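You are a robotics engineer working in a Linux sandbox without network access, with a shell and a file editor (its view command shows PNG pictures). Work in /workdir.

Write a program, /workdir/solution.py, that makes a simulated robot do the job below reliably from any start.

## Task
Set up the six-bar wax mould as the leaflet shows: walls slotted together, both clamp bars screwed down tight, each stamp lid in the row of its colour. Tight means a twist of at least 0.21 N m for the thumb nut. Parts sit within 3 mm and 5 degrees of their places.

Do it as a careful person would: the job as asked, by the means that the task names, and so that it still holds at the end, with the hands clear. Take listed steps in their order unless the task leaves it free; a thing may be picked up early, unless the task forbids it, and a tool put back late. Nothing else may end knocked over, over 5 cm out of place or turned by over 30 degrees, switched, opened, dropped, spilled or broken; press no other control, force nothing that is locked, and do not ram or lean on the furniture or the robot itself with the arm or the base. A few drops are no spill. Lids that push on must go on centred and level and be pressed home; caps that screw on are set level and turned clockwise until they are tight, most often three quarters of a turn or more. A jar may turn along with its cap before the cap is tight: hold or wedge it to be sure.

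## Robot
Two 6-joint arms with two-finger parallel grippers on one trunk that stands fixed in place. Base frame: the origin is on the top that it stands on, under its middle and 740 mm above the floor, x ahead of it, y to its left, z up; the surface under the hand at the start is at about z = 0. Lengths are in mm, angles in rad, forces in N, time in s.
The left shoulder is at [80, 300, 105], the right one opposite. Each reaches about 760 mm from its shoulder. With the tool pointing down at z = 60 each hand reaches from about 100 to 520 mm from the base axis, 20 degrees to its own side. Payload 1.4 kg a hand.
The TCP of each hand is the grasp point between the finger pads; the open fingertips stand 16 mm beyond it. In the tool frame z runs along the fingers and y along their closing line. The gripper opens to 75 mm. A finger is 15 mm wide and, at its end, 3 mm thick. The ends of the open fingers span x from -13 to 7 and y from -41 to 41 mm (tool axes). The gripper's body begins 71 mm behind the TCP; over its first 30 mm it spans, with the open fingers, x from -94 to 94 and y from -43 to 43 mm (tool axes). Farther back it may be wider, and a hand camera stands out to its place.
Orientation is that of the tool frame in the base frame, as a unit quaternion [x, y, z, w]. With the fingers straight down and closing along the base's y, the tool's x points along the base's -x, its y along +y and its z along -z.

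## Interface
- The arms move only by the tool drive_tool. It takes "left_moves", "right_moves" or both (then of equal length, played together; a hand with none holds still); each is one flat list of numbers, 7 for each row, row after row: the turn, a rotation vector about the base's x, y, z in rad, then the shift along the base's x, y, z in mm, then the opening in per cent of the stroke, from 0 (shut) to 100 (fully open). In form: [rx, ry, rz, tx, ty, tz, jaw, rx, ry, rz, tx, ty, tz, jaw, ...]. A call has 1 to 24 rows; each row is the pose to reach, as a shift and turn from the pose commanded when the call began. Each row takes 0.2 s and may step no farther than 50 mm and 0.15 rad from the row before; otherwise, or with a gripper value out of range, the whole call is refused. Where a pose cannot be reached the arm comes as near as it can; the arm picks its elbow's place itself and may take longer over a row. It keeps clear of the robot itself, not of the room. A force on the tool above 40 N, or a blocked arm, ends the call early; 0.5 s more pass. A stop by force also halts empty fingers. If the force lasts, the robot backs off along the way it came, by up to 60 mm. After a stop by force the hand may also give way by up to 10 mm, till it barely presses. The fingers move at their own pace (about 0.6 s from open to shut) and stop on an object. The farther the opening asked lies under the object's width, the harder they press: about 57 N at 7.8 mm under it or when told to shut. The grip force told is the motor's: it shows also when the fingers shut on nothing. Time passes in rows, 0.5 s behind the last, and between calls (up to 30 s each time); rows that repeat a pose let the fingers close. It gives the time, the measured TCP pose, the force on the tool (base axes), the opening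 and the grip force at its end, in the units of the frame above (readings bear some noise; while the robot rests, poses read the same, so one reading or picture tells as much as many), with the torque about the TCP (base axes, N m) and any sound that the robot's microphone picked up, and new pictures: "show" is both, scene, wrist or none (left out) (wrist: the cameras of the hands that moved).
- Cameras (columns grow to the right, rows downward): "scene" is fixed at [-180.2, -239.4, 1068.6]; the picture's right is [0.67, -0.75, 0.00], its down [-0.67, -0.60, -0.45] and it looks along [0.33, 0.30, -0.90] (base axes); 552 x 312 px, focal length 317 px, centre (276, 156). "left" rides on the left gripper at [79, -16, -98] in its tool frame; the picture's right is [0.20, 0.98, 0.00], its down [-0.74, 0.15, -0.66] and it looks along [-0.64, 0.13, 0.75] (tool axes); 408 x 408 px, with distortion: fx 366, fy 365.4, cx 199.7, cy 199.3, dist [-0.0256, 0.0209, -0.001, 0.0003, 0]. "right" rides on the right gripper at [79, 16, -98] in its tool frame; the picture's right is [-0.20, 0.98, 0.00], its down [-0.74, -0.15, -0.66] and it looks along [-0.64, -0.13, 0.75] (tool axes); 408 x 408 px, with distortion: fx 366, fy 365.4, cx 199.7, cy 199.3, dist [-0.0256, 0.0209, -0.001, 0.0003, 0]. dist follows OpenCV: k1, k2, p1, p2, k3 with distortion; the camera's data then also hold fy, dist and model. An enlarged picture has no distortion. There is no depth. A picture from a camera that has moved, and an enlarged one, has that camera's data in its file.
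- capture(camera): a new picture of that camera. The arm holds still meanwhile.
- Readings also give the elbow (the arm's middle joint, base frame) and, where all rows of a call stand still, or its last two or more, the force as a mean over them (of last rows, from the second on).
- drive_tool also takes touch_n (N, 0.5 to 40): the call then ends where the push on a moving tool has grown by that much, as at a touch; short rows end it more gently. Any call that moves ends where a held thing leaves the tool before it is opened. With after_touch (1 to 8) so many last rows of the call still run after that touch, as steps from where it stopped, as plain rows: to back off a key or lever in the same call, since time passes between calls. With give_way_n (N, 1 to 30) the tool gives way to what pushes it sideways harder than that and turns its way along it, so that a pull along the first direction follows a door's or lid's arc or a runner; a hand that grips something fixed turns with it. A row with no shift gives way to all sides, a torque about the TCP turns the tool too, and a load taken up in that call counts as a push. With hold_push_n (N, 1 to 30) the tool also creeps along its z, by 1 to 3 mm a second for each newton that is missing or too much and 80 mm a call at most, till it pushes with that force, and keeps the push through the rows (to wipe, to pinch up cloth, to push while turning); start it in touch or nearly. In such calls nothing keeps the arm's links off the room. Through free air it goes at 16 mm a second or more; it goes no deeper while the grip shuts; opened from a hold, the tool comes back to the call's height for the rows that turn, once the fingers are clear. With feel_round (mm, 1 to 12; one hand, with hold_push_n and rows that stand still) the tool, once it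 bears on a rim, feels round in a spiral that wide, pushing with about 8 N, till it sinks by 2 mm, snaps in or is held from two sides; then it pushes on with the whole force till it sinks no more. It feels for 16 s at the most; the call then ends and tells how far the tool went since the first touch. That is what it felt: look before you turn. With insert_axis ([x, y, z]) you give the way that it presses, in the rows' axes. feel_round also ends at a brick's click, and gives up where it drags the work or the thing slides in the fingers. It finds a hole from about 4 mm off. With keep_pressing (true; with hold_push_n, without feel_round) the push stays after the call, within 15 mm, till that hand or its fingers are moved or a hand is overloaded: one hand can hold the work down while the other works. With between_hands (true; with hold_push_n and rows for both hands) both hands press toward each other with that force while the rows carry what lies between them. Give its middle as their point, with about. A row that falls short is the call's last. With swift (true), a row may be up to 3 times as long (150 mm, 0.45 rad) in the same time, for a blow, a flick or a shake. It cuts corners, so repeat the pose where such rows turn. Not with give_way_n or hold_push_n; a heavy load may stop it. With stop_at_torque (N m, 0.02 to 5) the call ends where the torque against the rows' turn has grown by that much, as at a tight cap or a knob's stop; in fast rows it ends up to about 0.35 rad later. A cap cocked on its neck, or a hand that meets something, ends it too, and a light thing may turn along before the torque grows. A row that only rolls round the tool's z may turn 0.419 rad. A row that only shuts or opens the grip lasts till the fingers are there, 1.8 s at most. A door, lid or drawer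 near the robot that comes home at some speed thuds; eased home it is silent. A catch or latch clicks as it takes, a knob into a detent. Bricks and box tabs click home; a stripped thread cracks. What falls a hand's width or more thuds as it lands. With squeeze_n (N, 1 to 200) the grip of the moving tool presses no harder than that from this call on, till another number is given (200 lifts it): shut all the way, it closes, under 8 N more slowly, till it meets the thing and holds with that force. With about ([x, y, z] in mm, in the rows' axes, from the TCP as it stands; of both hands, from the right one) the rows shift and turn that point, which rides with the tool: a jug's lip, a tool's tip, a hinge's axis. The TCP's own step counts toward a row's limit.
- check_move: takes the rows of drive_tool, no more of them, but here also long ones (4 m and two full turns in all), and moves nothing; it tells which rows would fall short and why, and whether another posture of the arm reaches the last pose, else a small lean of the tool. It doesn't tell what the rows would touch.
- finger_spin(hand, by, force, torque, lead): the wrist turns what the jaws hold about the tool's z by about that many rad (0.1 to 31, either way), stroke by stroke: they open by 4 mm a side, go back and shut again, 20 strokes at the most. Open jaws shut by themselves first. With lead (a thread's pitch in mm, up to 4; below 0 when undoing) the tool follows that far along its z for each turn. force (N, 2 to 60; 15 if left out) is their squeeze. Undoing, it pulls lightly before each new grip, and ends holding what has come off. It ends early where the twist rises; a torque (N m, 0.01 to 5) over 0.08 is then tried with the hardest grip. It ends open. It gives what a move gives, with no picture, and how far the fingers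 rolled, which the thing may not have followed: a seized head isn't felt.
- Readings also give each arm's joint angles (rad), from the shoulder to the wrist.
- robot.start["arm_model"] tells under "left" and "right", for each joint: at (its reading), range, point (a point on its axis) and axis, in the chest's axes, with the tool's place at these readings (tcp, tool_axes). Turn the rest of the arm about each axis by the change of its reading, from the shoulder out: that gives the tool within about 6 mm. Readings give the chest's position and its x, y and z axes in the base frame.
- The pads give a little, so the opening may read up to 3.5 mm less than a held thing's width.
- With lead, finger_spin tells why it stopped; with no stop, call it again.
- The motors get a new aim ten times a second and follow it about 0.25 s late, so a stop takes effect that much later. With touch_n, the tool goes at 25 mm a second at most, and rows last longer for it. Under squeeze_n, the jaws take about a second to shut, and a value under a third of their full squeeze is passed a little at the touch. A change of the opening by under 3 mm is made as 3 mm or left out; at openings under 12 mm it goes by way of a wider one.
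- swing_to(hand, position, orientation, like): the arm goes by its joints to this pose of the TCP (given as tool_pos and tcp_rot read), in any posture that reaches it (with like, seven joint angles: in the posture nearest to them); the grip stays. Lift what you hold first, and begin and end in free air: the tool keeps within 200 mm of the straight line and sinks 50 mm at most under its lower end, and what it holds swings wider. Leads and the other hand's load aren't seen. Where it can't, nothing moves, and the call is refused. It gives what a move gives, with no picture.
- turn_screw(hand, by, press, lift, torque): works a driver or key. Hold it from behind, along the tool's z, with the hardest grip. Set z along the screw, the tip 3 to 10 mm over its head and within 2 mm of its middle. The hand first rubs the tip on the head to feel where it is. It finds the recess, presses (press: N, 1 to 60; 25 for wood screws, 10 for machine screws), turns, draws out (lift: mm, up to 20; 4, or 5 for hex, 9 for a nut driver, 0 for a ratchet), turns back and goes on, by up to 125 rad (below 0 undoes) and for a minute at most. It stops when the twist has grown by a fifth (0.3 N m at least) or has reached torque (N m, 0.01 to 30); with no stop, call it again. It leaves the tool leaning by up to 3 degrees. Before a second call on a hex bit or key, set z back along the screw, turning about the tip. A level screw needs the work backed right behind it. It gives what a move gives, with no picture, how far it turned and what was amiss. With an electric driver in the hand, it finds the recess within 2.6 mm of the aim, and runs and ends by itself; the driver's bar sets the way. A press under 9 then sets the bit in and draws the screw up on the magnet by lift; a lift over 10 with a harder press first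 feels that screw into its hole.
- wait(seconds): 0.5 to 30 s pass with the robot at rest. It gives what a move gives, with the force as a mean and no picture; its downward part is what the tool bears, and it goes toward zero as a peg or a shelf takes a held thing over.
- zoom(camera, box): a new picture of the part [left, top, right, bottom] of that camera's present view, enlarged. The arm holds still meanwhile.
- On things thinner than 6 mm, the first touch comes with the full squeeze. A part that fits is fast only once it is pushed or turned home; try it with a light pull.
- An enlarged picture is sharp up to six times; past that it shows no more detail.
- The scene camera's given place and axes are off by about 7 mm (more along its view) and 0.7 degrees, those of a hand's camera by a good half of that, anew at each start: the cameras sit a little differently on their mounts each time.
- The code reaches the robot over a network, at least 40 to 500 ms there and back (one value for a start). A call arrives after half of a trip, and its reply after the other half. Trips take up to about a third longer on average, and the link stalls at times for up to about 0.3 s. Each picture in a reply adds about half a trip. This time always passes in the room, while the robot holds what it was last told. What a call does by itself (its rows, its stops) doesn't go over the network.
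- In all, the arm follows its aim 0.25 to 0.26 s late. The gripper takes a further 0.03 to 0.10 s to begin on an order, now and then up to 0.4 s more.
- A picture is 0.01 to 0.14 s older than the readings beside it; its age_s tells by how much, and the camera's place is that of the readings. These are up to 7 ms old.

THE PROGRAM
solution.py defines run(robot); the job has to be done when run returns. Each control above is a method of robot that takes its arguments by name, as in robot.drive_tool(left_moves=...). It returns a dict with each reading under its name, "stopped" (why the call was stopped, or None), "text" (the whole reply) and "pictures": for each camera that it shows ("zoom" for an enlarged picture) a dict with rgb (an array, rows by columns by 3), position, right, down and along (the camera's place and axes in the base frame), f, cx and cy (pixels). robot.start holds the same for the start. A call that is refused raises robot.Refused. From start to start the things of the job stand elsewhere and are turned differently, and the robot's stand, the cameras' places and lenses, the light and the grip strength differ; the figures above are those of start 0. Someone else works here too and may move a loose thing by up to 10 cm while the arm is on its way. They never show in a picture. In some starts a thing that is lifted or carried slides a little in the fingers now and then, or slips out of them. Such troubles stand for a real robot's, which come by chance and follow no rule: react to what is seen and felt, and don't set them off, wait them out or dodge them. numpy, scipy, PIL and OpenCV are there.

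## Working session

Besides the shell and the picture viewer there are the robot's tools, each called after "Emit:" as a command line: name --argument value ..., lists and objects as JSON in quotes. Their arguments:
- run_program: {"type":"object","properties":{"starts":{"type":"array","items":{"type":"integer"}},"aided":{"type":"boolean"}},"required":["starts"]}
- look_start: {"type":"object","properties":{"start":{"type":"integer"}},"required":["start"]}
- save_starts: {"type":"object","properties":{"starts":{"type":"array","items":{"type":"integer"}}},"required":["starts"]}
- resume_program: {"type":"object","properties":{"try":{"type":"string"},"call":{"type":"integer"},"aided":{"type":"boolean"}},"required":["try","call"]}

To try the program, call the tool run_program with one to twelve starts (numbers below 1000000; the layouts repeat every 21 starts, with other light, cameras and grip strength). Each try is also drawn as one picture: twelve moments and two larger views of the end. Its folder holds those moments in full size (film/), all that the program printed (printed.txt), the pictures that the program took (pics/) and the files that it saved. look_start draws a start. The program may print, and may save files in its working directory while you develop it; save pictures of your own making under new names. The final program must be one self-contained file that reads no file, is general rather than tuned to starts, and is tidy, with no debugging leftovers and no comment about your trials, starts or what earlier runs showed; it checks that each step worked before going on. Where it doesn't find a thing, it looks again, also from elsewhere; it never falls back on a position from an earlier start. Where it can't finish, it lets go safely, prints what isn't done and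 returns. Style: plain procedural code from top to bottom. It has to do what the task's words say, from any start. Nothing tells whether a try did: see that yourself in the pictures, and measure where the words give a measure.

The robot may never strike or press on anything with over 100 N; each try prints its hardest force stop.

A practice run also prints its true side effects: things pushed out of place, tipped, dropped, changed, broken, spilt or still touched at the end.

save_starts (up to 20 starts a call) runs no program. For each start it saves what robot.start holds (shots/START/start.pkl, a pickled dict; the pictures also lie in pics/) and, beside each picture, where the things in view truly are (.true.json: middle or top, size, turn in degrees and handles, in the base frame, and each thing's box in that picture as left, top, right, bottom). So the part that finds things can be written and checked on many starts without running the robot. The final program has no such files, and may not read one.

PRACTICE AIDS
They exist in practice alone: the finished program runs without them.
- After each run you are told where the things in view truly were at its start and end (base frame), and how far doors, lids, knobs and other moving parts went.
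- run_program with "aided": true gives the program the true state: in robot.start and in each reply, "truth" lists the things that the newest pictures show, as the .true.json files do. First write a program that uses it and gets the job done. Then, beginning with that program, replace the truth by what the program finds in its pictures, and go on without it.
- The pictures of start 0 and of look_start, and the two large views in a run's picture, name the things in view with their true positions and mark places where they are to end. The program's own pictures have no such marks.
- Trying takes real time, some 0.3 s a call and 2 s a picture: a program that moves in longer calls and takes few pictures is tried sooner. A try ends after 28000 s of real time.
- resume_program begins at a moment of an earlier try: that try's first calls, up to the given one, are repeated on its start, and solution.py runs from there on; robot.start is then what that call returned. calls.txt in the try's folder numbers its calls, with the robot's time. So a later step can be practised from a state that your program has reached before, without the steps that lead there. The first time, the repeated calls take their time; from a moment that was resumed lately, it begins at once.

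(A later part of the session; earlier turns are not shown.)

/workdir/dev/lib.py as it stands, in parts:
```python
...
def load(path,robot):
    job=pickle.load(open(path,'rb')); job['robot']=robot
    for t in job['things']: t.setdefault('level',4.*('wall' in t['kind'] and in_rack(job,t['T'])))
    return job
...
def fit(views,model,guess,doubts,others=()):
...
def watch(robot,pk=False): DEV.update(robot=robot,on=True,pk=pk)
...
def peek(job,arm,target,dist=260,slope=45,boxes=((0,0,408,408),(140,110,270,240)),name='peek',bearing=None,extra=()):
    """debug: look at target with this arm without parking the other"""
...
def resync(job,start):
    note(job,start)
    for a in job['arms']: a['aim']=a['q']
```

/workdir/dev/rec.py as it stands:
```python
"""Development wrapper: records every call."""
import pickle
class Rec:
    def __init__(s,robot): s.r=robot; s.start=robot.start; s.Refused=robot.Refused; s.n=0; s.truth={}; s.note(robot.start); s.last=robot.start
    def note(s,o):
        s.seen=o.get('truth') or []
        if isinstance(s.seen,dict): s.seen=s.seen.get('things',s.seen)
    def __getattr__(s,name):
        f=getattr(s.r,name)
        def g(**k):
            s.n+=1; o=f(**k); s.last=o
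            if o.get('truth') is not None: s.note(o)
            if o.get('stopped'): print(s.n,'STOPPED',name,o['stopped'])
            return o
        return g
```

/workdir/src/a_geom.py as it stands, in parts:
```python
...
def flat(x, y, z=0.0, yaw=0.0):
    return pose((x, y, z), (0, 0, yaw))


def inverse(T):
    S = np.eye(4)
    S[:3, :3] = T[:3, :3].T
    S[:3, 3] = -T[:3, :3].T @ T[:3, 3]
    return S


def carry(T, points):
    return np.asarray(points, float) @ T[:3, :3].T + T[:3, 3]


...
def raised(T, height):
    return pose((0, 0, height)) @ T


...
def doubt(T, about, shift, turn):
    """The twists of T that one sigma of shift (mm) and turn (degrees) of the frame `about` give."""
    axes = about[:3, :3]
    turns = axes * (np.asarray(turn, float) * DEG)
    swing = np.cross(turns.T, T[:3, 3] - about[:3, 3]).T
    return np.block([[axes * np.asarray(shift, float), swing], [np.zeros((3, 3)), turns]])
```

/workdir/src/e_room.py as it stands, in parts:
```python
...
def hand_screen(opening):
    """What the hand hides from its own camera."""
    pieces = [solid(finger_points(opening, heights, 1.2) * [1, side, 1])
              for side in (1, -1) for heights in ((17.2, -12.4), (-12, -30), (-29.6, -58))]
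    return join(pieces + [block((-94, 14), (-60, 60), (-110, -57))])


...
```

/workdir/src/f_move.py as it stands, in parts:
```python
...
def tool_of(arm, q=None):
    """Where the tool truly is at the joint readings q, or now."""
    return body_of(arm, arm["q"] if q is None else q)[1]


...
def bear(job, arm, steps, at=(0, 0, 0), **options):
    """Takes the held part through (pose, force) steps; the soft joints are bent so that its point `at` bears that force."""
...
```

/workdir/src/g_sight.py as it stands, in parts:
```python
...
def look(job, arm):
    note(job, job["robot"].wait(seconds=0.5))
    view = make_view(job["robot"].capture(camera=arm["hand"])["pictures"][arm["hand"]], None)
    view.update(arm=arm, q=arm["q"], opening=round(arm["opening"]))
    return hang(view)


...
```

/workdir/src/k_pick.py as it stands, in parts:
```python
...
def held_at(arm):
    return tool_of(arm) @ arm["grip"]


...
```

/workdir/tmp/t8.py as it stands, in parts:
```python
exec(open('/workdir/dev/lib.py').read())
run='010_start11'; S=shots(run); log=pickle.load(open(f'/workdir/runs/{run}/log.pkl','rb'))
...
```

View /workdir/tmp/a.png

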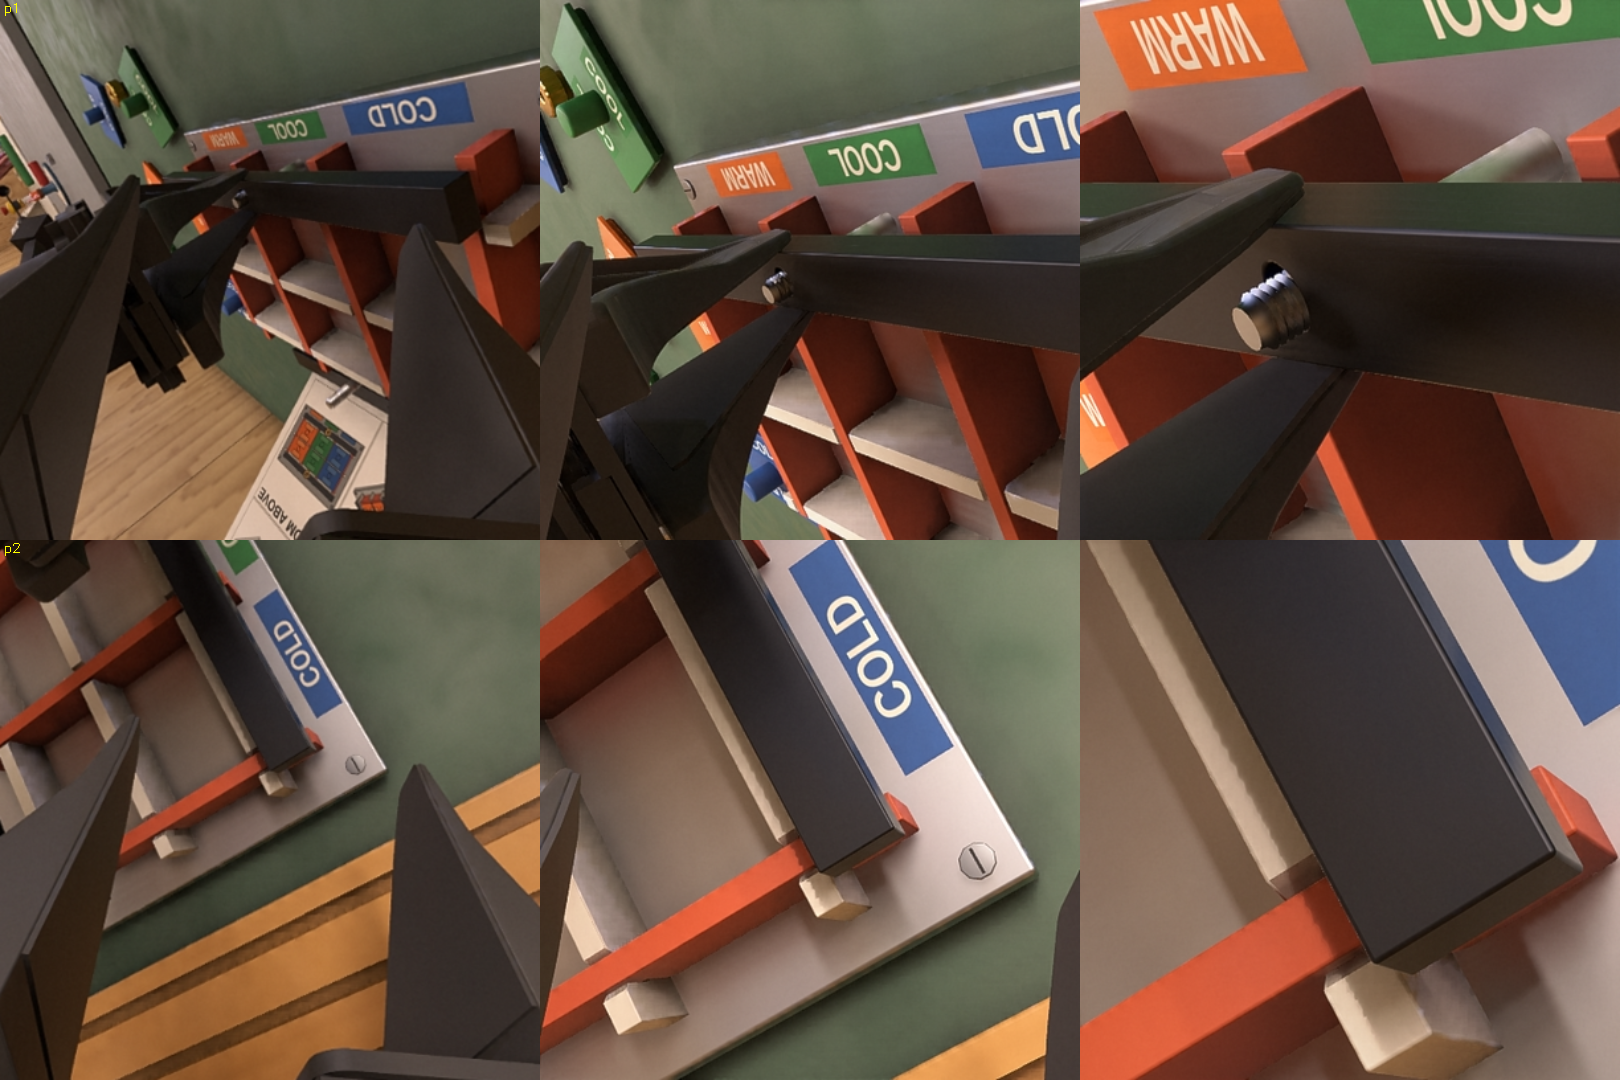

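```bash
cd /workdir; cat > solution.py <<'E'
import sys; sys.path.insert(0,'/workdir/dev')
from lib import *
from rec import Rec
import time
def run(robot):
    robot=Rec(robot); robot.n=463; job=load('/workdir/runs/019_start11/ck_469.pkl',robot); resync(job,robot.start); watch(robot)
    job['mould']=load('/workdir/runs/017_start11/ck_376.pkl',robot)['mould']
    L,R=job['arms']; d=pickle.load(open('/workdir/runs/019_start11/fits/0459_013.pkl','rb'))
    R['grip']=inverse(d['view']['tool'])@d['r']['T']; R['held']={'kind':'bar'}; R['jaw']=0
    v=peek(job,L,carry(job['plate'],(-72,90,46)),200,55,name='p2',bearing=-100)
    seat=job['plate']@flat(-78,0,BAR_SEAT,np.pi/2)
    if held_at(R)[:3,0]@seat[:3,0]<0: seat=seat@flat(0,0,0,np.pi)
    def rep(n):
        v=look(job,L); H=held_at(R); bl=[(hand_screen(20),tool_of(R))]
        m=fit([v],job['mould'],job['plate'],doubt(job['plate'],v['T'],[2]*3,[.4]*3),[(MODELS['bar'],H)]+bl)['T']
        G=m@inverse(job['plate'])@H
        b=fit([v],MODELS['bar'],G,doubt(G,G,[1.5]*3,[.7]*3),bl)
        g=gap(m@inverse(job['plate'])@seat,b['T']); h=gap(seat,H)
        print(n,'seen',g[:3],g[3:]/DEG,'read',h[:3],h[3:]/DEG,[x['centre'] for x in robot.seen if 'bar' in x['name']][:1])
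    rep('start'); H=raised(held_at(R),2)
    for f in ((3,0,0),(-3,0,0),(0,3,0),(0,-3,0)):
        bear(job,R,[(H,np.array(f)*1.)]*4); rep(f)
    bear(job,R,[(raised(seat,9),0*UP)]*4); rep('up')
    for f in (1,2,4):
        bear(job,R,[(raised(seat,9-f*2),-f*UP)]*4); rep(('down',f))
E
```

```text
(no output)
```

Emit:
resume_program --try "019_start11" --call 463 --aided true

```text
start 11: the program crashed; ended at 814 s after 11 calls; force stops 0; side effects: cast bar is still touched; picture: runs/021_start11/film.png
truly, at the start (base frame, mm): long mould wall middle [376.0, 212.0, 21.0], turned 0.0 degrees; long mould wall middle [376.0, 248.0, 21.0], turned 0.0 degrees; long mould wall middle [376.0, 284.0, 21.0], turned 0.0 degrees; short mould wall middle [346.0, 503.0, 14.0], turned -144.0 degrees; short mould wall middle [376.0, 356.0, 18.0], turned 0.0 degrees; short mould wall middle [376.0, 392.0, 18.0], turned 0.0 degrees; short mould wall middle [376.0, 428.0, 18.0], turned 0.0 degrees; clamp bar middle [109.0, 67.0, 6.0], turned -98.0 degrees; clamp bar middle [221.0, -10.0, 6.0], turned -103.0 degrees; stamp lid middle [498.0, -257.0, 16.0], turned -98.0 degrees; stamp lid middle [244.0, -432.0, 16.0], turned 156.0 degrees; stamp lid middle [486.0, -500.0, 16.0], turned -20.0 degrees; stamp lid middle [254.0, -243.0, 16.0], turned 14.0 degrees; stamp lid middle [407.0, -236.0, 16.0], turned -82.0 degrees; stamp lid middle [368.0, -369.0, 16.0], turned -42.0 degrees; thumb nut middle [116.0, -184.0, 9.0], turned 134.0 degrees
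truly, at the end (base frame, mm): long mould wall middle [464.0, 0.0, 27.0], turned -90.0 degrees; long mould wall middle [338.0, 0.0, 27.0], turned -90.0 degrees; long mould wall middle [401.0, 0.0, 27.0], turned -90.0 degrees; short mould wall middle [401.0, 135.0, 30.0], turned 180.0 degrees; short mould wall middle [401.0, -44.0, 30.0], turned 0.0 degrees; short mould wall middle [401.0, 46.0, 30.0], turned 0.0 degrees; short mould wall middle [402.0, -135.0, 30.0], turned 0.0 degrees; clamp bar middle [324.0, -1.0, 52.0], turned -90.0 degrees; clamp bar middle [536.0, -14.0, 6.0], turned -87.0 degrees; stamp lid middle [498.0, -257.0, 16.0], turned -98.0 degrees; stamp lid middle [244.0, -432.0, 16.0], turned 156.0 degrees; stamp lid middle [486.0, -500.0, 16.0], turned -20.0 degrees; stamp lid middle [254.0, -243.0, 16.0], turned 14.0 degrees; stamp lid middle [407.0, -236.0, 16.0], turned -82.0 degrees; stamp lid middle [368.0, -369.0, 16.0], turned -42.0 degrees; thumb nut middle [116.0, -184.0, 9.0], turned 134.0 degrees
start seen [-1.25 -0.97  5.92] [ 1.42 -0.14  0.35] read [-2.05  1.53  5.51] [ 0.68 -0.15  0.11] [[323.0, -1.0, 52.0]]
(3, 0, 0) seen [ 0.67 -0.95  6.68] [ 1.1  -1.03  0.45] read [ 2.54 -0.13  5.89] [ 0.44 -1.   -0.2 ] [[324.0, -1.0, 52.0]]
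Traceback (most recent call last):
  File "solution.py", line 22, in run
    bear(job,R,[(H,np.array(f)*1.)]*4); rep(f)
    ~~~~^^^^^^^^^^^^^^^^^^^^^^^^^^^^^^
  File "/workdir/src/f_move.py", line 104, in bear
    return send(job, arm, led(arm, path, arm["aim"] - arm["q"]) + bends, **options)
  File "/workdir/src/f_move.py", line 57, in send
    reply = note(job, job["robot"].drive_tool(**moves, show="none", **options))
                      ~~~~~~~~~~~~~~~~~~~~~~~^^^^^^^^^^^^^^^^^^^^^^^^^^^^^^^^^
  File "/workdir/dev/rec.py", line 11, in g
    s.n+=1; o=f(**k); s.last=o
              ~^^^^^
Refused: row 1 steps farther than a row can; nothing moved
```

```bash
cd /workdir; ls; wc -l src/*.py dev/*.py; cat src/a_geom.py src/d_kin.py src/e_room.py
```

```text
dev
pics
runs
shots
solution.py
src
start0
tmp
   84 src/a_geom.py
  178 src/b_fit.py
  142 src/c_models.py
   68 src/d_kin.py
  124 src/e_room.py
  187 src/f_move.py
   95 src/g_sight.py
  126 src/h_spot.py
  162 src/i_survey.py
   54 src/j_plan.py
   95 src/k_pick.py
  126 src/l_place.py
   54 dev/base.py
  141 dev/lib.py
   15 dev/rec.py
 1651 total
"""Sets up the six-bar wax mould: walls, clamp bars, thumb nuts, stamp lids.

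Every part is found by fitting a model of its edges to the pictures. A held part and the mould
are fitted in the same picture of the hand's camera, and the hand is moved by their difference.
Lengths are in mm; a pose is a 4 x 4 matrix in the base frame.
"""
from functools import cache
from itertools import islice, product

import cv2
import numpy as np
from scipy.ndimage import gaussian_filter1d
from scipy.optimize import linear_sum_assignment
from scipy.spatial import ConvexHull
from scipy.spatial.transform import Rotation

DEG = np.pi / 180
UP = np.array([0.0, 0.0, 1.0])


# ---------------------------------------------------------------- poses

def pose(shift=(0, 0, 0), turn=(0, 0, 0)):
    T = np.eye(4)
    T[:3, :3] = Rotation.from_rotvec(turn).as_matrix()
    T[:3, 3] = shift
    return T


def flat(x, y, z=0.0, yaw=0.0):
    return pose((x, y, z), (0, 0, yaw))


def inverse(T):
    S = np.eye(4)
    S[:3, :3] = T[:3, :3].T
    S[:3, 3] = -T[:3, :3].T @ T[:3, 3]
    return S


def carry(T, points):
    return np.asarray(points, float) @ T[:3, :3].T + T[:3, 3]


def nudge(T, twist):
    """Shifts T and turns it about its own origin, both in base axes."""
    S = pose(T[:3, 3] + twist[:3], twist[3:])
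    S[:3, :3] = S[:3, :3] @ T[:3, :3]
    return S


def gap(A, B):
    """The twist that takes A to B."""
    turn = Rotation.from_matrix(B[:3, :3] @ A[:3, :3].T).as_rotvec()
    return np.concatenate([B[:3, 3] - A[:3, 3], turn])


def raised(T, height):
    return pose((0, 0, height)) @ T


def yaw_of(T):
    return np.arctan2(T[1, 0], T[0, 0])


def levelled(T, z):
    return flat(T[0, 3], T[1, 3], z, yaw_of(T))


def lean_of(T):
    return np.arccos(np.clip(T[2, 2], -1, 1))


def wrap(angle, period=2 * np.pi):
    return (angle + period / 2) % period - period / 2


def doubt(T, about, shift, turn):
    """The twists of T that one sigma of shift (mm) and turn (degrees) of the frame `about` give."""
    axes = about[:3, :3]
    turns = axes * (np.asarray(turn, float) * DEG)
    swing = np.cross(turns.T, T[:3, 3] - about[:3, 3]).T
    return np.block([[axes * np.asarray(shift, float), swing], [np.zeros((3, 3)), turns]])



# ---------------------------------------------------------------- the arms' geometry

HANDS = ("left", "right")
SIDE = {"left": 1.0, "right": -1.0}
UPPER_ARM, FOREARM, CRANK, WRIST, OFFSET, HAND = 264.0, 252.24, 0.2402, 74.0, 44.0, 166.3
LOWEST = np.array([-2.5, -1.45, 0.10, -1.46, -1.45, -1.98])
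HIGHEST = np.array([2.5, 2.0, 2.95, 1.46, 1.45, 1.98])
TUCKED = np.array([0.0, -0.1, 1.5, 1.3, 0.0, 0.0])
DOWN = np.diag([-1.0, 1.0, -1.0, 1.0])


def foot(hand):
    return np.array([60.0, 300.0 * SIDE[hand], 105.0])


def links(hand, q):
    """Shoulder, elbow and the two wrist points, and the tool's pose, at these joint angles."""
    out, across = np.array([np.cos(q[0]), np.sin(q[0]), 0]), np.array([-np.sin(q[0]), np.cos(q[0]), 0])
    slope, lean = np.pi / 2 + CRANK - q[1] - q[2], np.pi - q[1] - q[2] - q[3]
    shoulder = foot(hand) + 20 * out
    elbow = shoulder + UPPER_ARM * (np.sin(q[1]) * out + np.cos(q[1]) * UP)
    wrist = elbow + FOREARM * (np.cos(slope) * out + np.sin(slope) * UP)
    down, ahead = np.sin(lean) * out - np.cos(lean) * UP, np.cos(lean) * out + np.sin(lean) * UP
    knuckle = wrist + WRIST * down
    z = np.cos(q[4]) * down + np.sin(q[4]) * across
    aside = np.cos(q[4]) * across - np.sin(q[4]) * down
    x = -np.cos(q[5]) * ahead - np.sin(q[5]) * aside
    T = np.eye(4)
    T[:3] = np.array([x, np.cos(q[5]) * aside - np.sin(q[5]) * ahead, z, knuckle + OFFSET * x + HAND * z]).T
    return np.array([shoulder, elbow, wrist, knuckle]), T


def tool_at(hand, q):
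    return links(hand, q)[1]


def joints_for(hand, T):
    """The joint angles for a tool pose, and the length by which the arm could stretch farther."""
    x, z = T[:3, 0], T[:3, 2]
    knuckle = T[:3, 3] - OFFSET * x - HAND * z - foot(hand)
    swing = np.arctan2(knuckle[1], knuckle[0])
    out, across = np.array([np.cos(swing), np.sin(swing), 0]), np.array([-np.sin(swing), np.cos(swing), 0])
    lean, side = np.arctan2(z @ out, -z[2]), np.arcsin(np.clip(z @ across, -1, 1))
    far, high = knuckle @ out - WRIST * np.sin(lean) - 20, knuckle[2] + WRIST * np.cos(lean)
    span = np.hypot(far, high)
    rise = np.arctan2(high, far) + np.arccos(np.clip((UPPER_ARM ** 2 + span ** 2 - FOREARM ** 2) / (2 * UPPER_ARM * span), -1, 1))
    slope = np.arctan2(high - UPPER_ARM * np.sin(rise), far - UPPER_ARM * np.cos(rise))
    down, ahead = np.sin(lean) * out - np.cos(lean) * UP, np.cos(lean) * out + np.sin(lean) * UP
    roll = np.arctan2(-x @ (np.cos(side) * across - np.sin(side) * down), -x @ ahead)
    q = np.array([swing, np.pi / 2 - rise, CRANK + rise - slope, np.pi / 2 - CRANK + slope - lean, side, roll])
    return q, UPPER_ARM + FOREARM - span


def joints_read(hand, angles):
    s = SIDE[hand]
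    return np.array([-s * angles[0], angles[1], angles[3], angles[4], s * (angles[5] - np.pi / 2), s * angles[6]])


def attitude(heading, tilt=0.0, bank=0.0):
    """The tool pointing down, with its fingers leaning by tilt toward the heading and by bank across it."""
    return pose(turn=(0, 0, heading)) @ pose(turn=(bank, 0, 0)) @ pose(turn=(0, -tilt, 0)) @ DOWN


def jacobian(hand, q):
    T = tool_at(hand, q)
    return np.column_stack([gap(T, tool_at(hand, q + step)) / 1e-5 for step in np.eye(6) * 1e-5])


# ---------------------------------------------------------------- shapes, for keeping clear

FINGER_Z = np.array([-58.0, -30.0, -12.4, 16.0])
FINGER_FAR, FINGER_NEAR = np.array([-67.0, -44.0, -29.5, -7.0]), np.array([11.0, 8.0, 7.2, 6.3])
FINGER_BACK = np.array([28.0, 14.0, 7.3, 2.9])


def finger_outline():
    """What the hand's camera shows of the fully open fingers."""
    line = np.array([(-50.4, 39.4, -38), (-7.3, 37.5, 14.6), (5.7, 37.5, 15.9), (6.35, 40.3, 15.9),
                     (7.15, 44.8, -12.35), (7.9, 51.4, -30)])
    return join([edge(a * flip, b * flip, -UP, -UP) for flip in ([1, 1, 1], [1, -1, 1]) for a, b in zip(line, line[1:])])


def finger_points(opening, heights, grown=0.0, apart=100.0):
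    points = []
    for z in heights:
        far, near, back = (np.interp(z, FINGER_Z, side) for side in (FINGER_FAR, FINGER_NEAR, FINGER_BACK))
        for x in np.linspace(far - grown, near + grown, 2 + int((near - far) / apart)):
            points += [(x, opening / 2 - grown, z), (x, opening / 2 + back + grown, z)]
    return np.array(points)


@cache
def hand_screen(opening):
    """What the hand hides from its own camera."""
    pieces = [solid(finger_points(opening, heights, 1.2) * [1, side, 1])
              for side in (1, -1) for heights in ((17.2, -12.4), (-12, -30), (-29.6, -58))]
    return join(pieces + [block((-94, 14), (-60, 60), (-110, -57))])


@cache
def hand_points(opening):
    finger = finger_points(opening, (16, 10, 4, -3, -12, -21, -30, -44, -58), apart=7)
    body = corners_of((-94, -60, -25, 12), (-85, -43, 0, 43, 85), (-62, -100))
    camera = [(x, y, z) for x, z in ((96, -82), (112, -102), (78, -131), (40, -110)) for y in (-38, -19, 0, 19, 38)]
    return np.vstack([finger, finger * [1, -1, 1], body, camera])


def box(T, xs, ys, zs):
    low, high = np.array([xs, ys, zs], float).T
    return T @ pose((low + high) / 2), (high - low) / 2


def rod(start, end, radius):
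    way = np.subtract(end, start)
    turn = Rotation.align_vectors([way], [UP])[0].as_rotvec()
    return box(pose(start, turn), (-radius, radius), (-radius, radius), (-radius / 2, np.linalg.norm(way) + radius / 2))


BOXES = {
    "plate": [((-109.5, 109.5), (-164.7, 164.7), (0, PLATE_TOP))] + [((x - 4, x + 4), (-4, 4), (0, STUD_TOP)) for x in STUDS],
    "leaflet": [((0, 130), (-208, 208), (0, 306))],
    "room": [((400, 900), (-2000, 2000), (0, 2000)), ((-2000, 2000), (740, 1200), (0, 2000))],
    "long wall": [((-151, 151), (-4, 4), (0, 34))],
    "short wall": [((-89, 89), (-4, 4), (0, 22)), ((-67.4, 67.4), (-4, 4), (0, 28))],
    "bar": [((-147, 147), (-10, 10), (0, 12))],
    "nut": [((-13, 13), (-13, 13), (0, 17))],
    "lid": [((-43.5, 43.5), (-30, 30), (0, 10)), ((-9, 9), (-9, 9), (0, 32))],
}
STAND = [box(np.eye(4), (-2000, 2000), (-2000, 2000), (-500, 0)), box(np.eye(4), (-55, 45), (-50, 50), (0, 90)),
         rod((0, 0, 85), (-158, 0, 548), 32)]
PEDESTAL = [((-52, 52), (-52, 52), (-105, 60)), ((-38, 38), (-102, 102), (-105, -95))]


@cache
def part_points(kind):
    sides = [[np.linspace(a, b, 2 + int((b - a) / 25)) for a, b in size] for size in BOXES[kind]]
    return np.vstack([corners_of(*side) for side in sides])


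def distances(points, boxes):
    """From each point to the nearest box; below zero inside."""
    frames, halves = np.array([T for T, _ in boxes]), np.array([half for _, half in boxes])
    beyond = np.abs((points - frames[:, None, :3, 3]) @ frames[:, :3, :3]) - halves[:, None]
    return (np.linalg.norm(np.maximum(beyond, 0), axis=2) + np.minimum(beyond.max(2), 0)).min(0)


def body_of(arm, q):
    """Where the arm's joints and its tool truly are at the joint readings q."""
    bends, tool = links(arm["hand"], q + arm["error"][:6])
    return carry(arm["base"], bends), arm["base"] @ tool @ arm["tip"]


def other_arm(job, arm):
    return job["arms"][1 - HANDS.index(arm["hand"])]


def parked(arm):
    return TUCKED + [1.1 * SIDE[arm["hand"]], 0, 0, 0, 0, 0]


def arm_boxes(arm):
    bends, tool = body_of(arm, parked(arm))
    return [rod(a, b, 45) for a, b in zip(bends, bends[1:])] + [box(tool, (-94, 112), (-85, 85), (-170, 16))]


def boxes_of(things):
    return [box(thing["T"], *size) for thing in things for size in BOXES[thing["kind"]]]


def robot_boxes(job):
    return STAND + [box(arm["base"] @ pose(foot(arm["hand"])), *size) for arm in job["arms"] for size in PEDESTAL]


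def obstacles(job, arm, leave_out=None):
    """All that this arm must keep clear of while the other one is parked."""
    things = [thing for thing in job["things"] if thing is not leave_out and thing is not arm["held"]]
    return robot_boxes(job) + boxes_of(things + job["fixtures"]) + arm_boxes(other_arm(job, arm))


def room_at(arm, q, boxes, opening=75, load=None):
    """The least gap between the arm, with its load (points in the tool frame), and the boxes."""
    bends, tool = body_of(arm, q)
    points = hand_points(round(opening))
    points = carry(tool, points if load is None else np.vstack([points, load]))
    spine = np.vstack([np.linspace(bends[1], bends[2], 7), np.linspace(bends[3], carry(tool, (-OFFSET, 0, -110)), 3)])
    upper = bends[1] - bends[0]
    along = np.clip((points - bends[0]) @ upper / UPPER_ARM ** 2, 0, 1)
    own = np.linalg.norm(points - bends[0] - np.outer(along, upper), axis=1).min() - 55
    gaps = distances(np.vstack([points, spine]), boxes)
    return min(gaps[:len(points)].min(), gaps[len(points):].min() - 45, own)
```

```bash
cd /workdir; cat src/f_move.py src/g_sight.py
```

```text
# ---------------------------------------------------------------- moving an arm

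STIFFNESS = np.array([65, 65, 70, 8, 8, 8]) * 1000.0


def new_arm(robot, hand):
    q = joints_read(hand, robot.start[hand + "_joint angles"])
    mount = inverse(tool_at(hand, q)) @ given_pose(robot.start["pictures"][hand])
    arm = {"hand": hand, "q": q, "aim": q, "jaw": 75.0, "opening": 75.0, "held": None, "grip": None, "mount": mount}
    set_error(arm, np.zeros(18))
    return arm


def set_error(arm, error):
    """How the arm differs from its readings: at its six joints, at its foot and at its tool."""
    arm["error"] = error
    arm["base"] = pose(foot(arm["hand"])) @ pose(error[6:9], error[9:12]) @ pose(-foot(arm["hand"]))
    arm["tip"] = pose(error[12:15], error[15:18])


def tool_of(arm, q=None):
    """Where the tool truly is at the joint readings q, or now."""
    return body_of(arm, arm["q"] if q is None else q)[1]


def solve(arm, T):
    """The joint readings that put the tool at T, and their margin to the arm's limits in about mm."""
    q, spare = joints_for(arm["hand"], inverse(arm["base"]) @ T @ inverse(arm["tip"]))
    q = q - arm["error"][:6]
    stretch = UPPER_ARM + FOREARM - 2 * np.sqrt(UPPER_ARM * FOREARM) * np.cos((q[2] - CRANK) / 2)
    return q, min(min(spare, stretch) - 8, 300 * np.minimum(q - LOWEST, HIGHEST - q).min())


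def play_of(arm, q):
    """How far the command must lead each joint before friction lets it move."""
    reach = np.linalg.norm((links(arm["hand"], q)[0][3] - foot(arm["hand"]))[:2])
    return np.array([4.0, 0.036 * reach, 7.0, 4.5, 5.8, 6.0]) / 1000


def note(job, reply):
    for arm in job["arms"]:
        arm["q"] = joints_read(arm["hand"], reply[arm["hand"] + "_joint angles"])
        arm["opening"] = reply[arm["hand"] + "_opening"]
    return reply


def send(job, arm, aims, **options):
    """Sends joint aims as rows. Returns why they were stopped, or None."""
    for first in range(0, len(aims), 24):
        start, rows = tool_at(arm["hand"], arm["aim"]), []
        for aim in aims[first:first + 24]:
            step = gap(start, tool_at(arm["hand"], aim))
            rows += [*step[3:], *step[:3], arm["jaw"] / 0.75]
        moves = {arm["hand"] + "_moves": [float(number) for number in rows]}
        reply = note(job, job["robot"].drive_tool(**moves, show="none", **options))
        arm["aim"] = arm["q"] if reply["stopped"] else aim
        if reply["stopped"]:
            return reply["stopped"]
    return None


def paced(arm, path, pace):
    """Rows along a path of joint angles, at most `pace` mm apart and slower toward its ends."""
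    fine = np.vstack([np.linspace(a, b, 2 + int(np.abs(b - a).max() / 0.1))[:-1] for a, b in zip(path, path[1:])] + [path[-1]])
    poses = [tool_at(arm["hand"], q) for q in fine]
    steps = np.array([gap(a, b) for a, b in zip(poses, poses[1:])])
    size = np.maximum(np.linalg.norm(steps[:, :3], axis=1), 330 * np.linalg.norm(steps[:, 3:], axis=1))
    along = np.concatenate([[0], np.cumsum(size + 1e-6)])
    share = np.linspace(0, 1, 2 + int(1.3 * along[-1] / pace))[1:]
    share -= 0.3 * np.sin(2 * np.pi * share) / (2 * np.pi)
    return np.column_stack([np.interp(share * along[-1], along, column) for column in fine.T])


def led(arm, path, lead):
    """Aims for these joint angles, each joint led by its play in the way that it turns."""
    last, aims = arm["q"], []
    for q in path:
        play = play_of(arm, q)
        lead = np.clip(lead + 6 * (q - last), -play, play)
        aims.append(q + lead)
        last = q
    return np.array(aims)


def follow(job, arm, path, pace, **options):
    """Moves through free air along joint angles."""
    aims = led(arm, paced(arm, [arm["q"]] + list(path), pace), arm["aim"] - arm["q"])
    stopped = send(job, arm, [*aims, aims[-1]], **options)
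    if not stopped:
        arm["aim"] = arm["q"] + aims[-1] - path[-1]
    return stopped


def bear(job, arm, steps, at=(0, 0, 0), **options):
    """Takes the held part through (pose, force) steps; the soft joints are bent so that its point `at` bears that force."""
    path, bends = [], []
    for T, force in steps:
        tool = T @ inverse(arm["grip"])
        path.append(solve(arm, tool)[0])
        wrench = np.concatenate([force, np.cross(carry(T, at) - tool[:3, 3], force)])
        bends.append(wrench @ jacobian(arm["hand"], path[-1]) / STIFFNESS)
    return send(job, arm, led(arm, path, arm["aim"] - arm["q"]) + bends, **options)


def relax(job, arm):
    send(job, arm, [arm["q"]] * 2)


def glide(job, arm, T, pace=15, **options):
    """Moves the tool in a straight line."""
    start = tool_of(arm)
    step = gap(start, T)
    return follow(job, arm, [solve(arm, nudge(start, step * share))[0] for share in (0.25, 0.5, 0.75, 1)], pace, **options)


def trim(job, arm, T, allowed):
    """One small step toward T, by those joints that gain more than their stick and slip loses."""
    effect = jacobian(arm["hand"], arm["q"]) / np.asarray(allowed)[:, None]
    miss = gap(tool_of(arm), T) / allowed
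    jolt = (effect ** 2).sum(0) * np.array([2.3, 3.8, 4.0, 3.0, 2.3, 2.7]) ** 2 / 1e6
    options = []
    for used in np.array(list(product((0.0, 1.0), repeat=6))[1:]):
        step = np.linalg.lstsq(effect * used, miss, rcond=None)[0] * used
        options.append((((effect @ step - miss) ** 2).sum() + jolt @ used, step))
    step = min(options, key=lambda option: option[0])[1]
    play = play_of(arm, arm["q"])
    lead = np.where(step != 0, np.sign(step) * play, np.clip(arm["aim"] - arm["q"], -play / 2, play / 2))
    before = arm["q"]
    send(job, arm, [before + step + lead] * 2)
    arm["aim"] = np.where(np.abs(arm["q"] - before) > 0.003, arm["q"] + lead, arm["aim"])


def settle(job, arm, T, allowed, tries=5):
    """Trims till the tool is at T within what is allowed (three shifts, three turns)."""
    for _ in range(tries):
        miss = gap(tool_of(arm), T)
        if (np.abs(miss) < allowed).all():
            return True
        if np.linalg.norm(miss[:3]) > 12 or np.linalg.norm(miss[3:]) > 3 * DEG:
            glide(job, arm, T)
        else:
            trim(job, arm, T, allowed)
    return bool((np.abs(gap(tool_of(arm), T)) < allowed).all())


def within(side, height, tilt, yaw):
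    return np.array([side, side, height, tilt * DEG, tilt * DEG, yaw * DEG])


def set_jaw(job, arm, opening, **options):
    arm["jaw"] = opening
    send(job, arm, [arm["aim"]] * 2, **options)


def load_of(arm):
    return None if arm["held"] is None else carry(arm["grip"], part_points(arm["held"]["kind"]))


def swing(job, arm, goal):
    """Goes to the joint angles `goal`, drawing the arm in as far as the things on the way ask."""
    boxes, load = obstacles(job, arm), load_of(arm)
    best = None
    for draws in sorted(product((0, 0.3, 0.6, 1), repeat=2), key=sum):
        path = [arm["q"]] + [q + draw * (TUCKED - q) * [0, 1, 1, 1, 0.5, 0] for q, draw in zip((arm["q"], goal), draws)] + [goal]
        stations = np.vstack([arm["q"], paced(arm, path, 35)])
        rooms = np.array([room_at(arm, q, boxes, arm["opening"], load) for q in stations])
        index = np.arange(len(rooms))
        wanted = np.minimum(np.minimum(rooms[0] - 3 + 4 * index, rooms[-1] - 3 + 4 * index[::-1]), 30)
        lack = (wanted - rooms).max()
        if best is None or lack < best[0]:
            best = lack, path
        if lack <= 0:
            break
    stopped = follow(job, arm, best[1][1:], 40 if arm["held"] is None else 28)
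    return not stopped and np.abs(arm["q"] - goal).max() < 0.1


def park(job, arm):
    if np.abs(arm["q"] - parked(arm)).max() > 0.1:
        swing(job, arm, parked(arm))


def travel(job, arm, goal):
    park(job, other_arm(job, arm))
    return swing(job, arm, goal)


# ---------------------------------------------------------------- looking, and learning the arms' errors

ARM_DOUBT = np.array([0.5 * DEG] * 3 + [2.5 * DEG] * 3 + [10, 10, 6] + [0.6 * DEG] * 3 + [1, 1, 2] + [0.4 * DEG] * 3)
FINGERS = finger_outline()


def hang(view):
    """Puts the view's camera and hand where the arm's errors, as now known, say that they were."""
    view["tool"] = tool_of(view["arm"], view["q"])
    view["T"] = view["tool"] @ view["arm"]["mount"]
    view["blind"] = [(hand_screen(view["opening"]), view["tool"])]
    return view


def look(job, arm):
    note(job, job["robot"].wait(seconds=0.5))
    view = make_view(job["robot"].capture(camera=arm["hand"])["pictures"][arm["hand"]], None)
    view.update(arm=arm, q=arm["q"], opening=round(arm["opening"]))
    return hang(view)


def closer(job, view, points):
    """An enlarged picture round these points, from where `view` was taken."""
    pixels = np.clip(project(view, points), 0, view["size"])
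    side = np.clip(np.ptp(pixels, axis=0).max() + 24, 90, view["size"].min())
    corner = np.clip((pixels.min(0) + pixels.max(0) - side) / 2, 0, view["size"] - side)
    box = [int(number) for number in (*corner, *(corner + side))]
    picture = job["robot"].zoom(camera=view["arm"]["hand"], box=box)["pictures"]["zoom"]
    return dict(make_view(picture, view["T"]), blind=view["blind"])


def find_mount(job, arm):
    """Places the camera on the hand by where it shows the open fingers."""
    picture = job["robot"].capture(camera=arm["hand"])["pictures"][arm["hand"]]
    found = fit([make_view(picture, arm["mount"])], FINGERS, np.eye(4), doubt(np.eye(4), arm["mount"], [4] * 3, [0.25] * 3))
    if found["met"] > 0.88:
        arm["mount"] = inverse(found["T"]) @ arm["mount"]
    return found["met"] > 0.88


def believe(job, errors, scatter):
    """Takes these as the plate's place (x, y, yaw) and the two arms' errors, and their covariance."""
    job["errors"], job["scatter"] = errors, (scatter + scatter.T) / 2
    job["plate"] = flat(*errors[:2], 0, errors[2])
    for arm, error in zip(job["arms"], errors[3:].reshape(2, -1)):
        set_error(arm, error)


def plate_seen(view, errors):
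    """Where the plate would seem to be in this view, if the errors were these."""
    arm = dict(view["arm"])
    set_error(arm, errors[3:].reshape(2, -1)[HANDS.index(arm["hand"])])
    return view["tool"] @ inverse(tool_of(arm, view["q"])) @ flat(errors[0], errors[1], 0, errors[2])


def sight_mould(job, view, others=()):
    """Fits the mould in the view and takes one Kalman step. Returns where the mould seems to be, or None."""
    errors, plate = job["errors"], job["plate"]
    scatter = job["scatter"] + np.diag(np.concatenate([np.zeros(3), ARM_DOUBT, ARM_DOUBT]) / 100) ** 2
    effect = np.column_stack([gap(plate, plate_seen(view, errors + step)) / 1e-5 for step in np.eye(len(errors)) * 1e-5])
    stray = doubt(plate, view["tool"], [1.0] * 3, [0.25] * 3)
    found = fit([view], job["mould"], plate, np.hstack([effect @ np.linalg.cholesky(scatter), stray]), others)
    if found["met"] < 0.7 or found["count"] < 100:
        return None
    gain = scatter @ effect.T @ np.linalg.inv(effect @ scatter @ effect.T + stray @ stray.T + 4 * found["cov"])
    believe(job, errors + gain @ gap(plate, found["T"]), scatter - gain @ effect @ scatter)
    seen = inverse(view["T"]) @ found["T"]
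    return hang(view)["T"] @ seen


def viewpoints(job, arm, target, distances, steepest=90):
    """Free joint angles from which the camera shows the target between the fingers, steep views first."""
    options = []
    for distance, slope, bearing, roll in product(distances, (90, 75, 60, 45), range(0, 360, 30), range(-120, 121, 30)):
        if slope <= steepest and (slope < 90 or roll == 0):
            camera = pose(target) @ attitude(bearing * DEG, (90 - slope) * DEG) @ pose(turn=(0, 0, (90 + roll) * DEG))
            camera = camera @ pose((0, 0, -distance), (-0.15, 0, 0))
            q, spare = solve(arm, camera @ inverse(arm["mount"]))
            if spare > 0:
                cost = (90 - slope) / 25 + abs(distance - distances[0]) / 50 + 0.3 * np.abs(q - arm["q"]).sum()
                options.append((cost, q))
    boxes = obstacles(job, arm)
    for _, q in sorted(options, key=lambda option: option[0]):
        if room_at(arm, q, boxes, arm["opening"], load_of(arm)) > 45:
            yield q


def view_of(job, arm, target, distances=(380, 330, 280, 470)):
    """Goes to where the camera shows the target, and looks. None if there is no such place."""
    for q in islice(viewpoints(job, arm, target, distances), 2):
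        if travel(job, arm, q):
            return look(job, arm)
    return None
```

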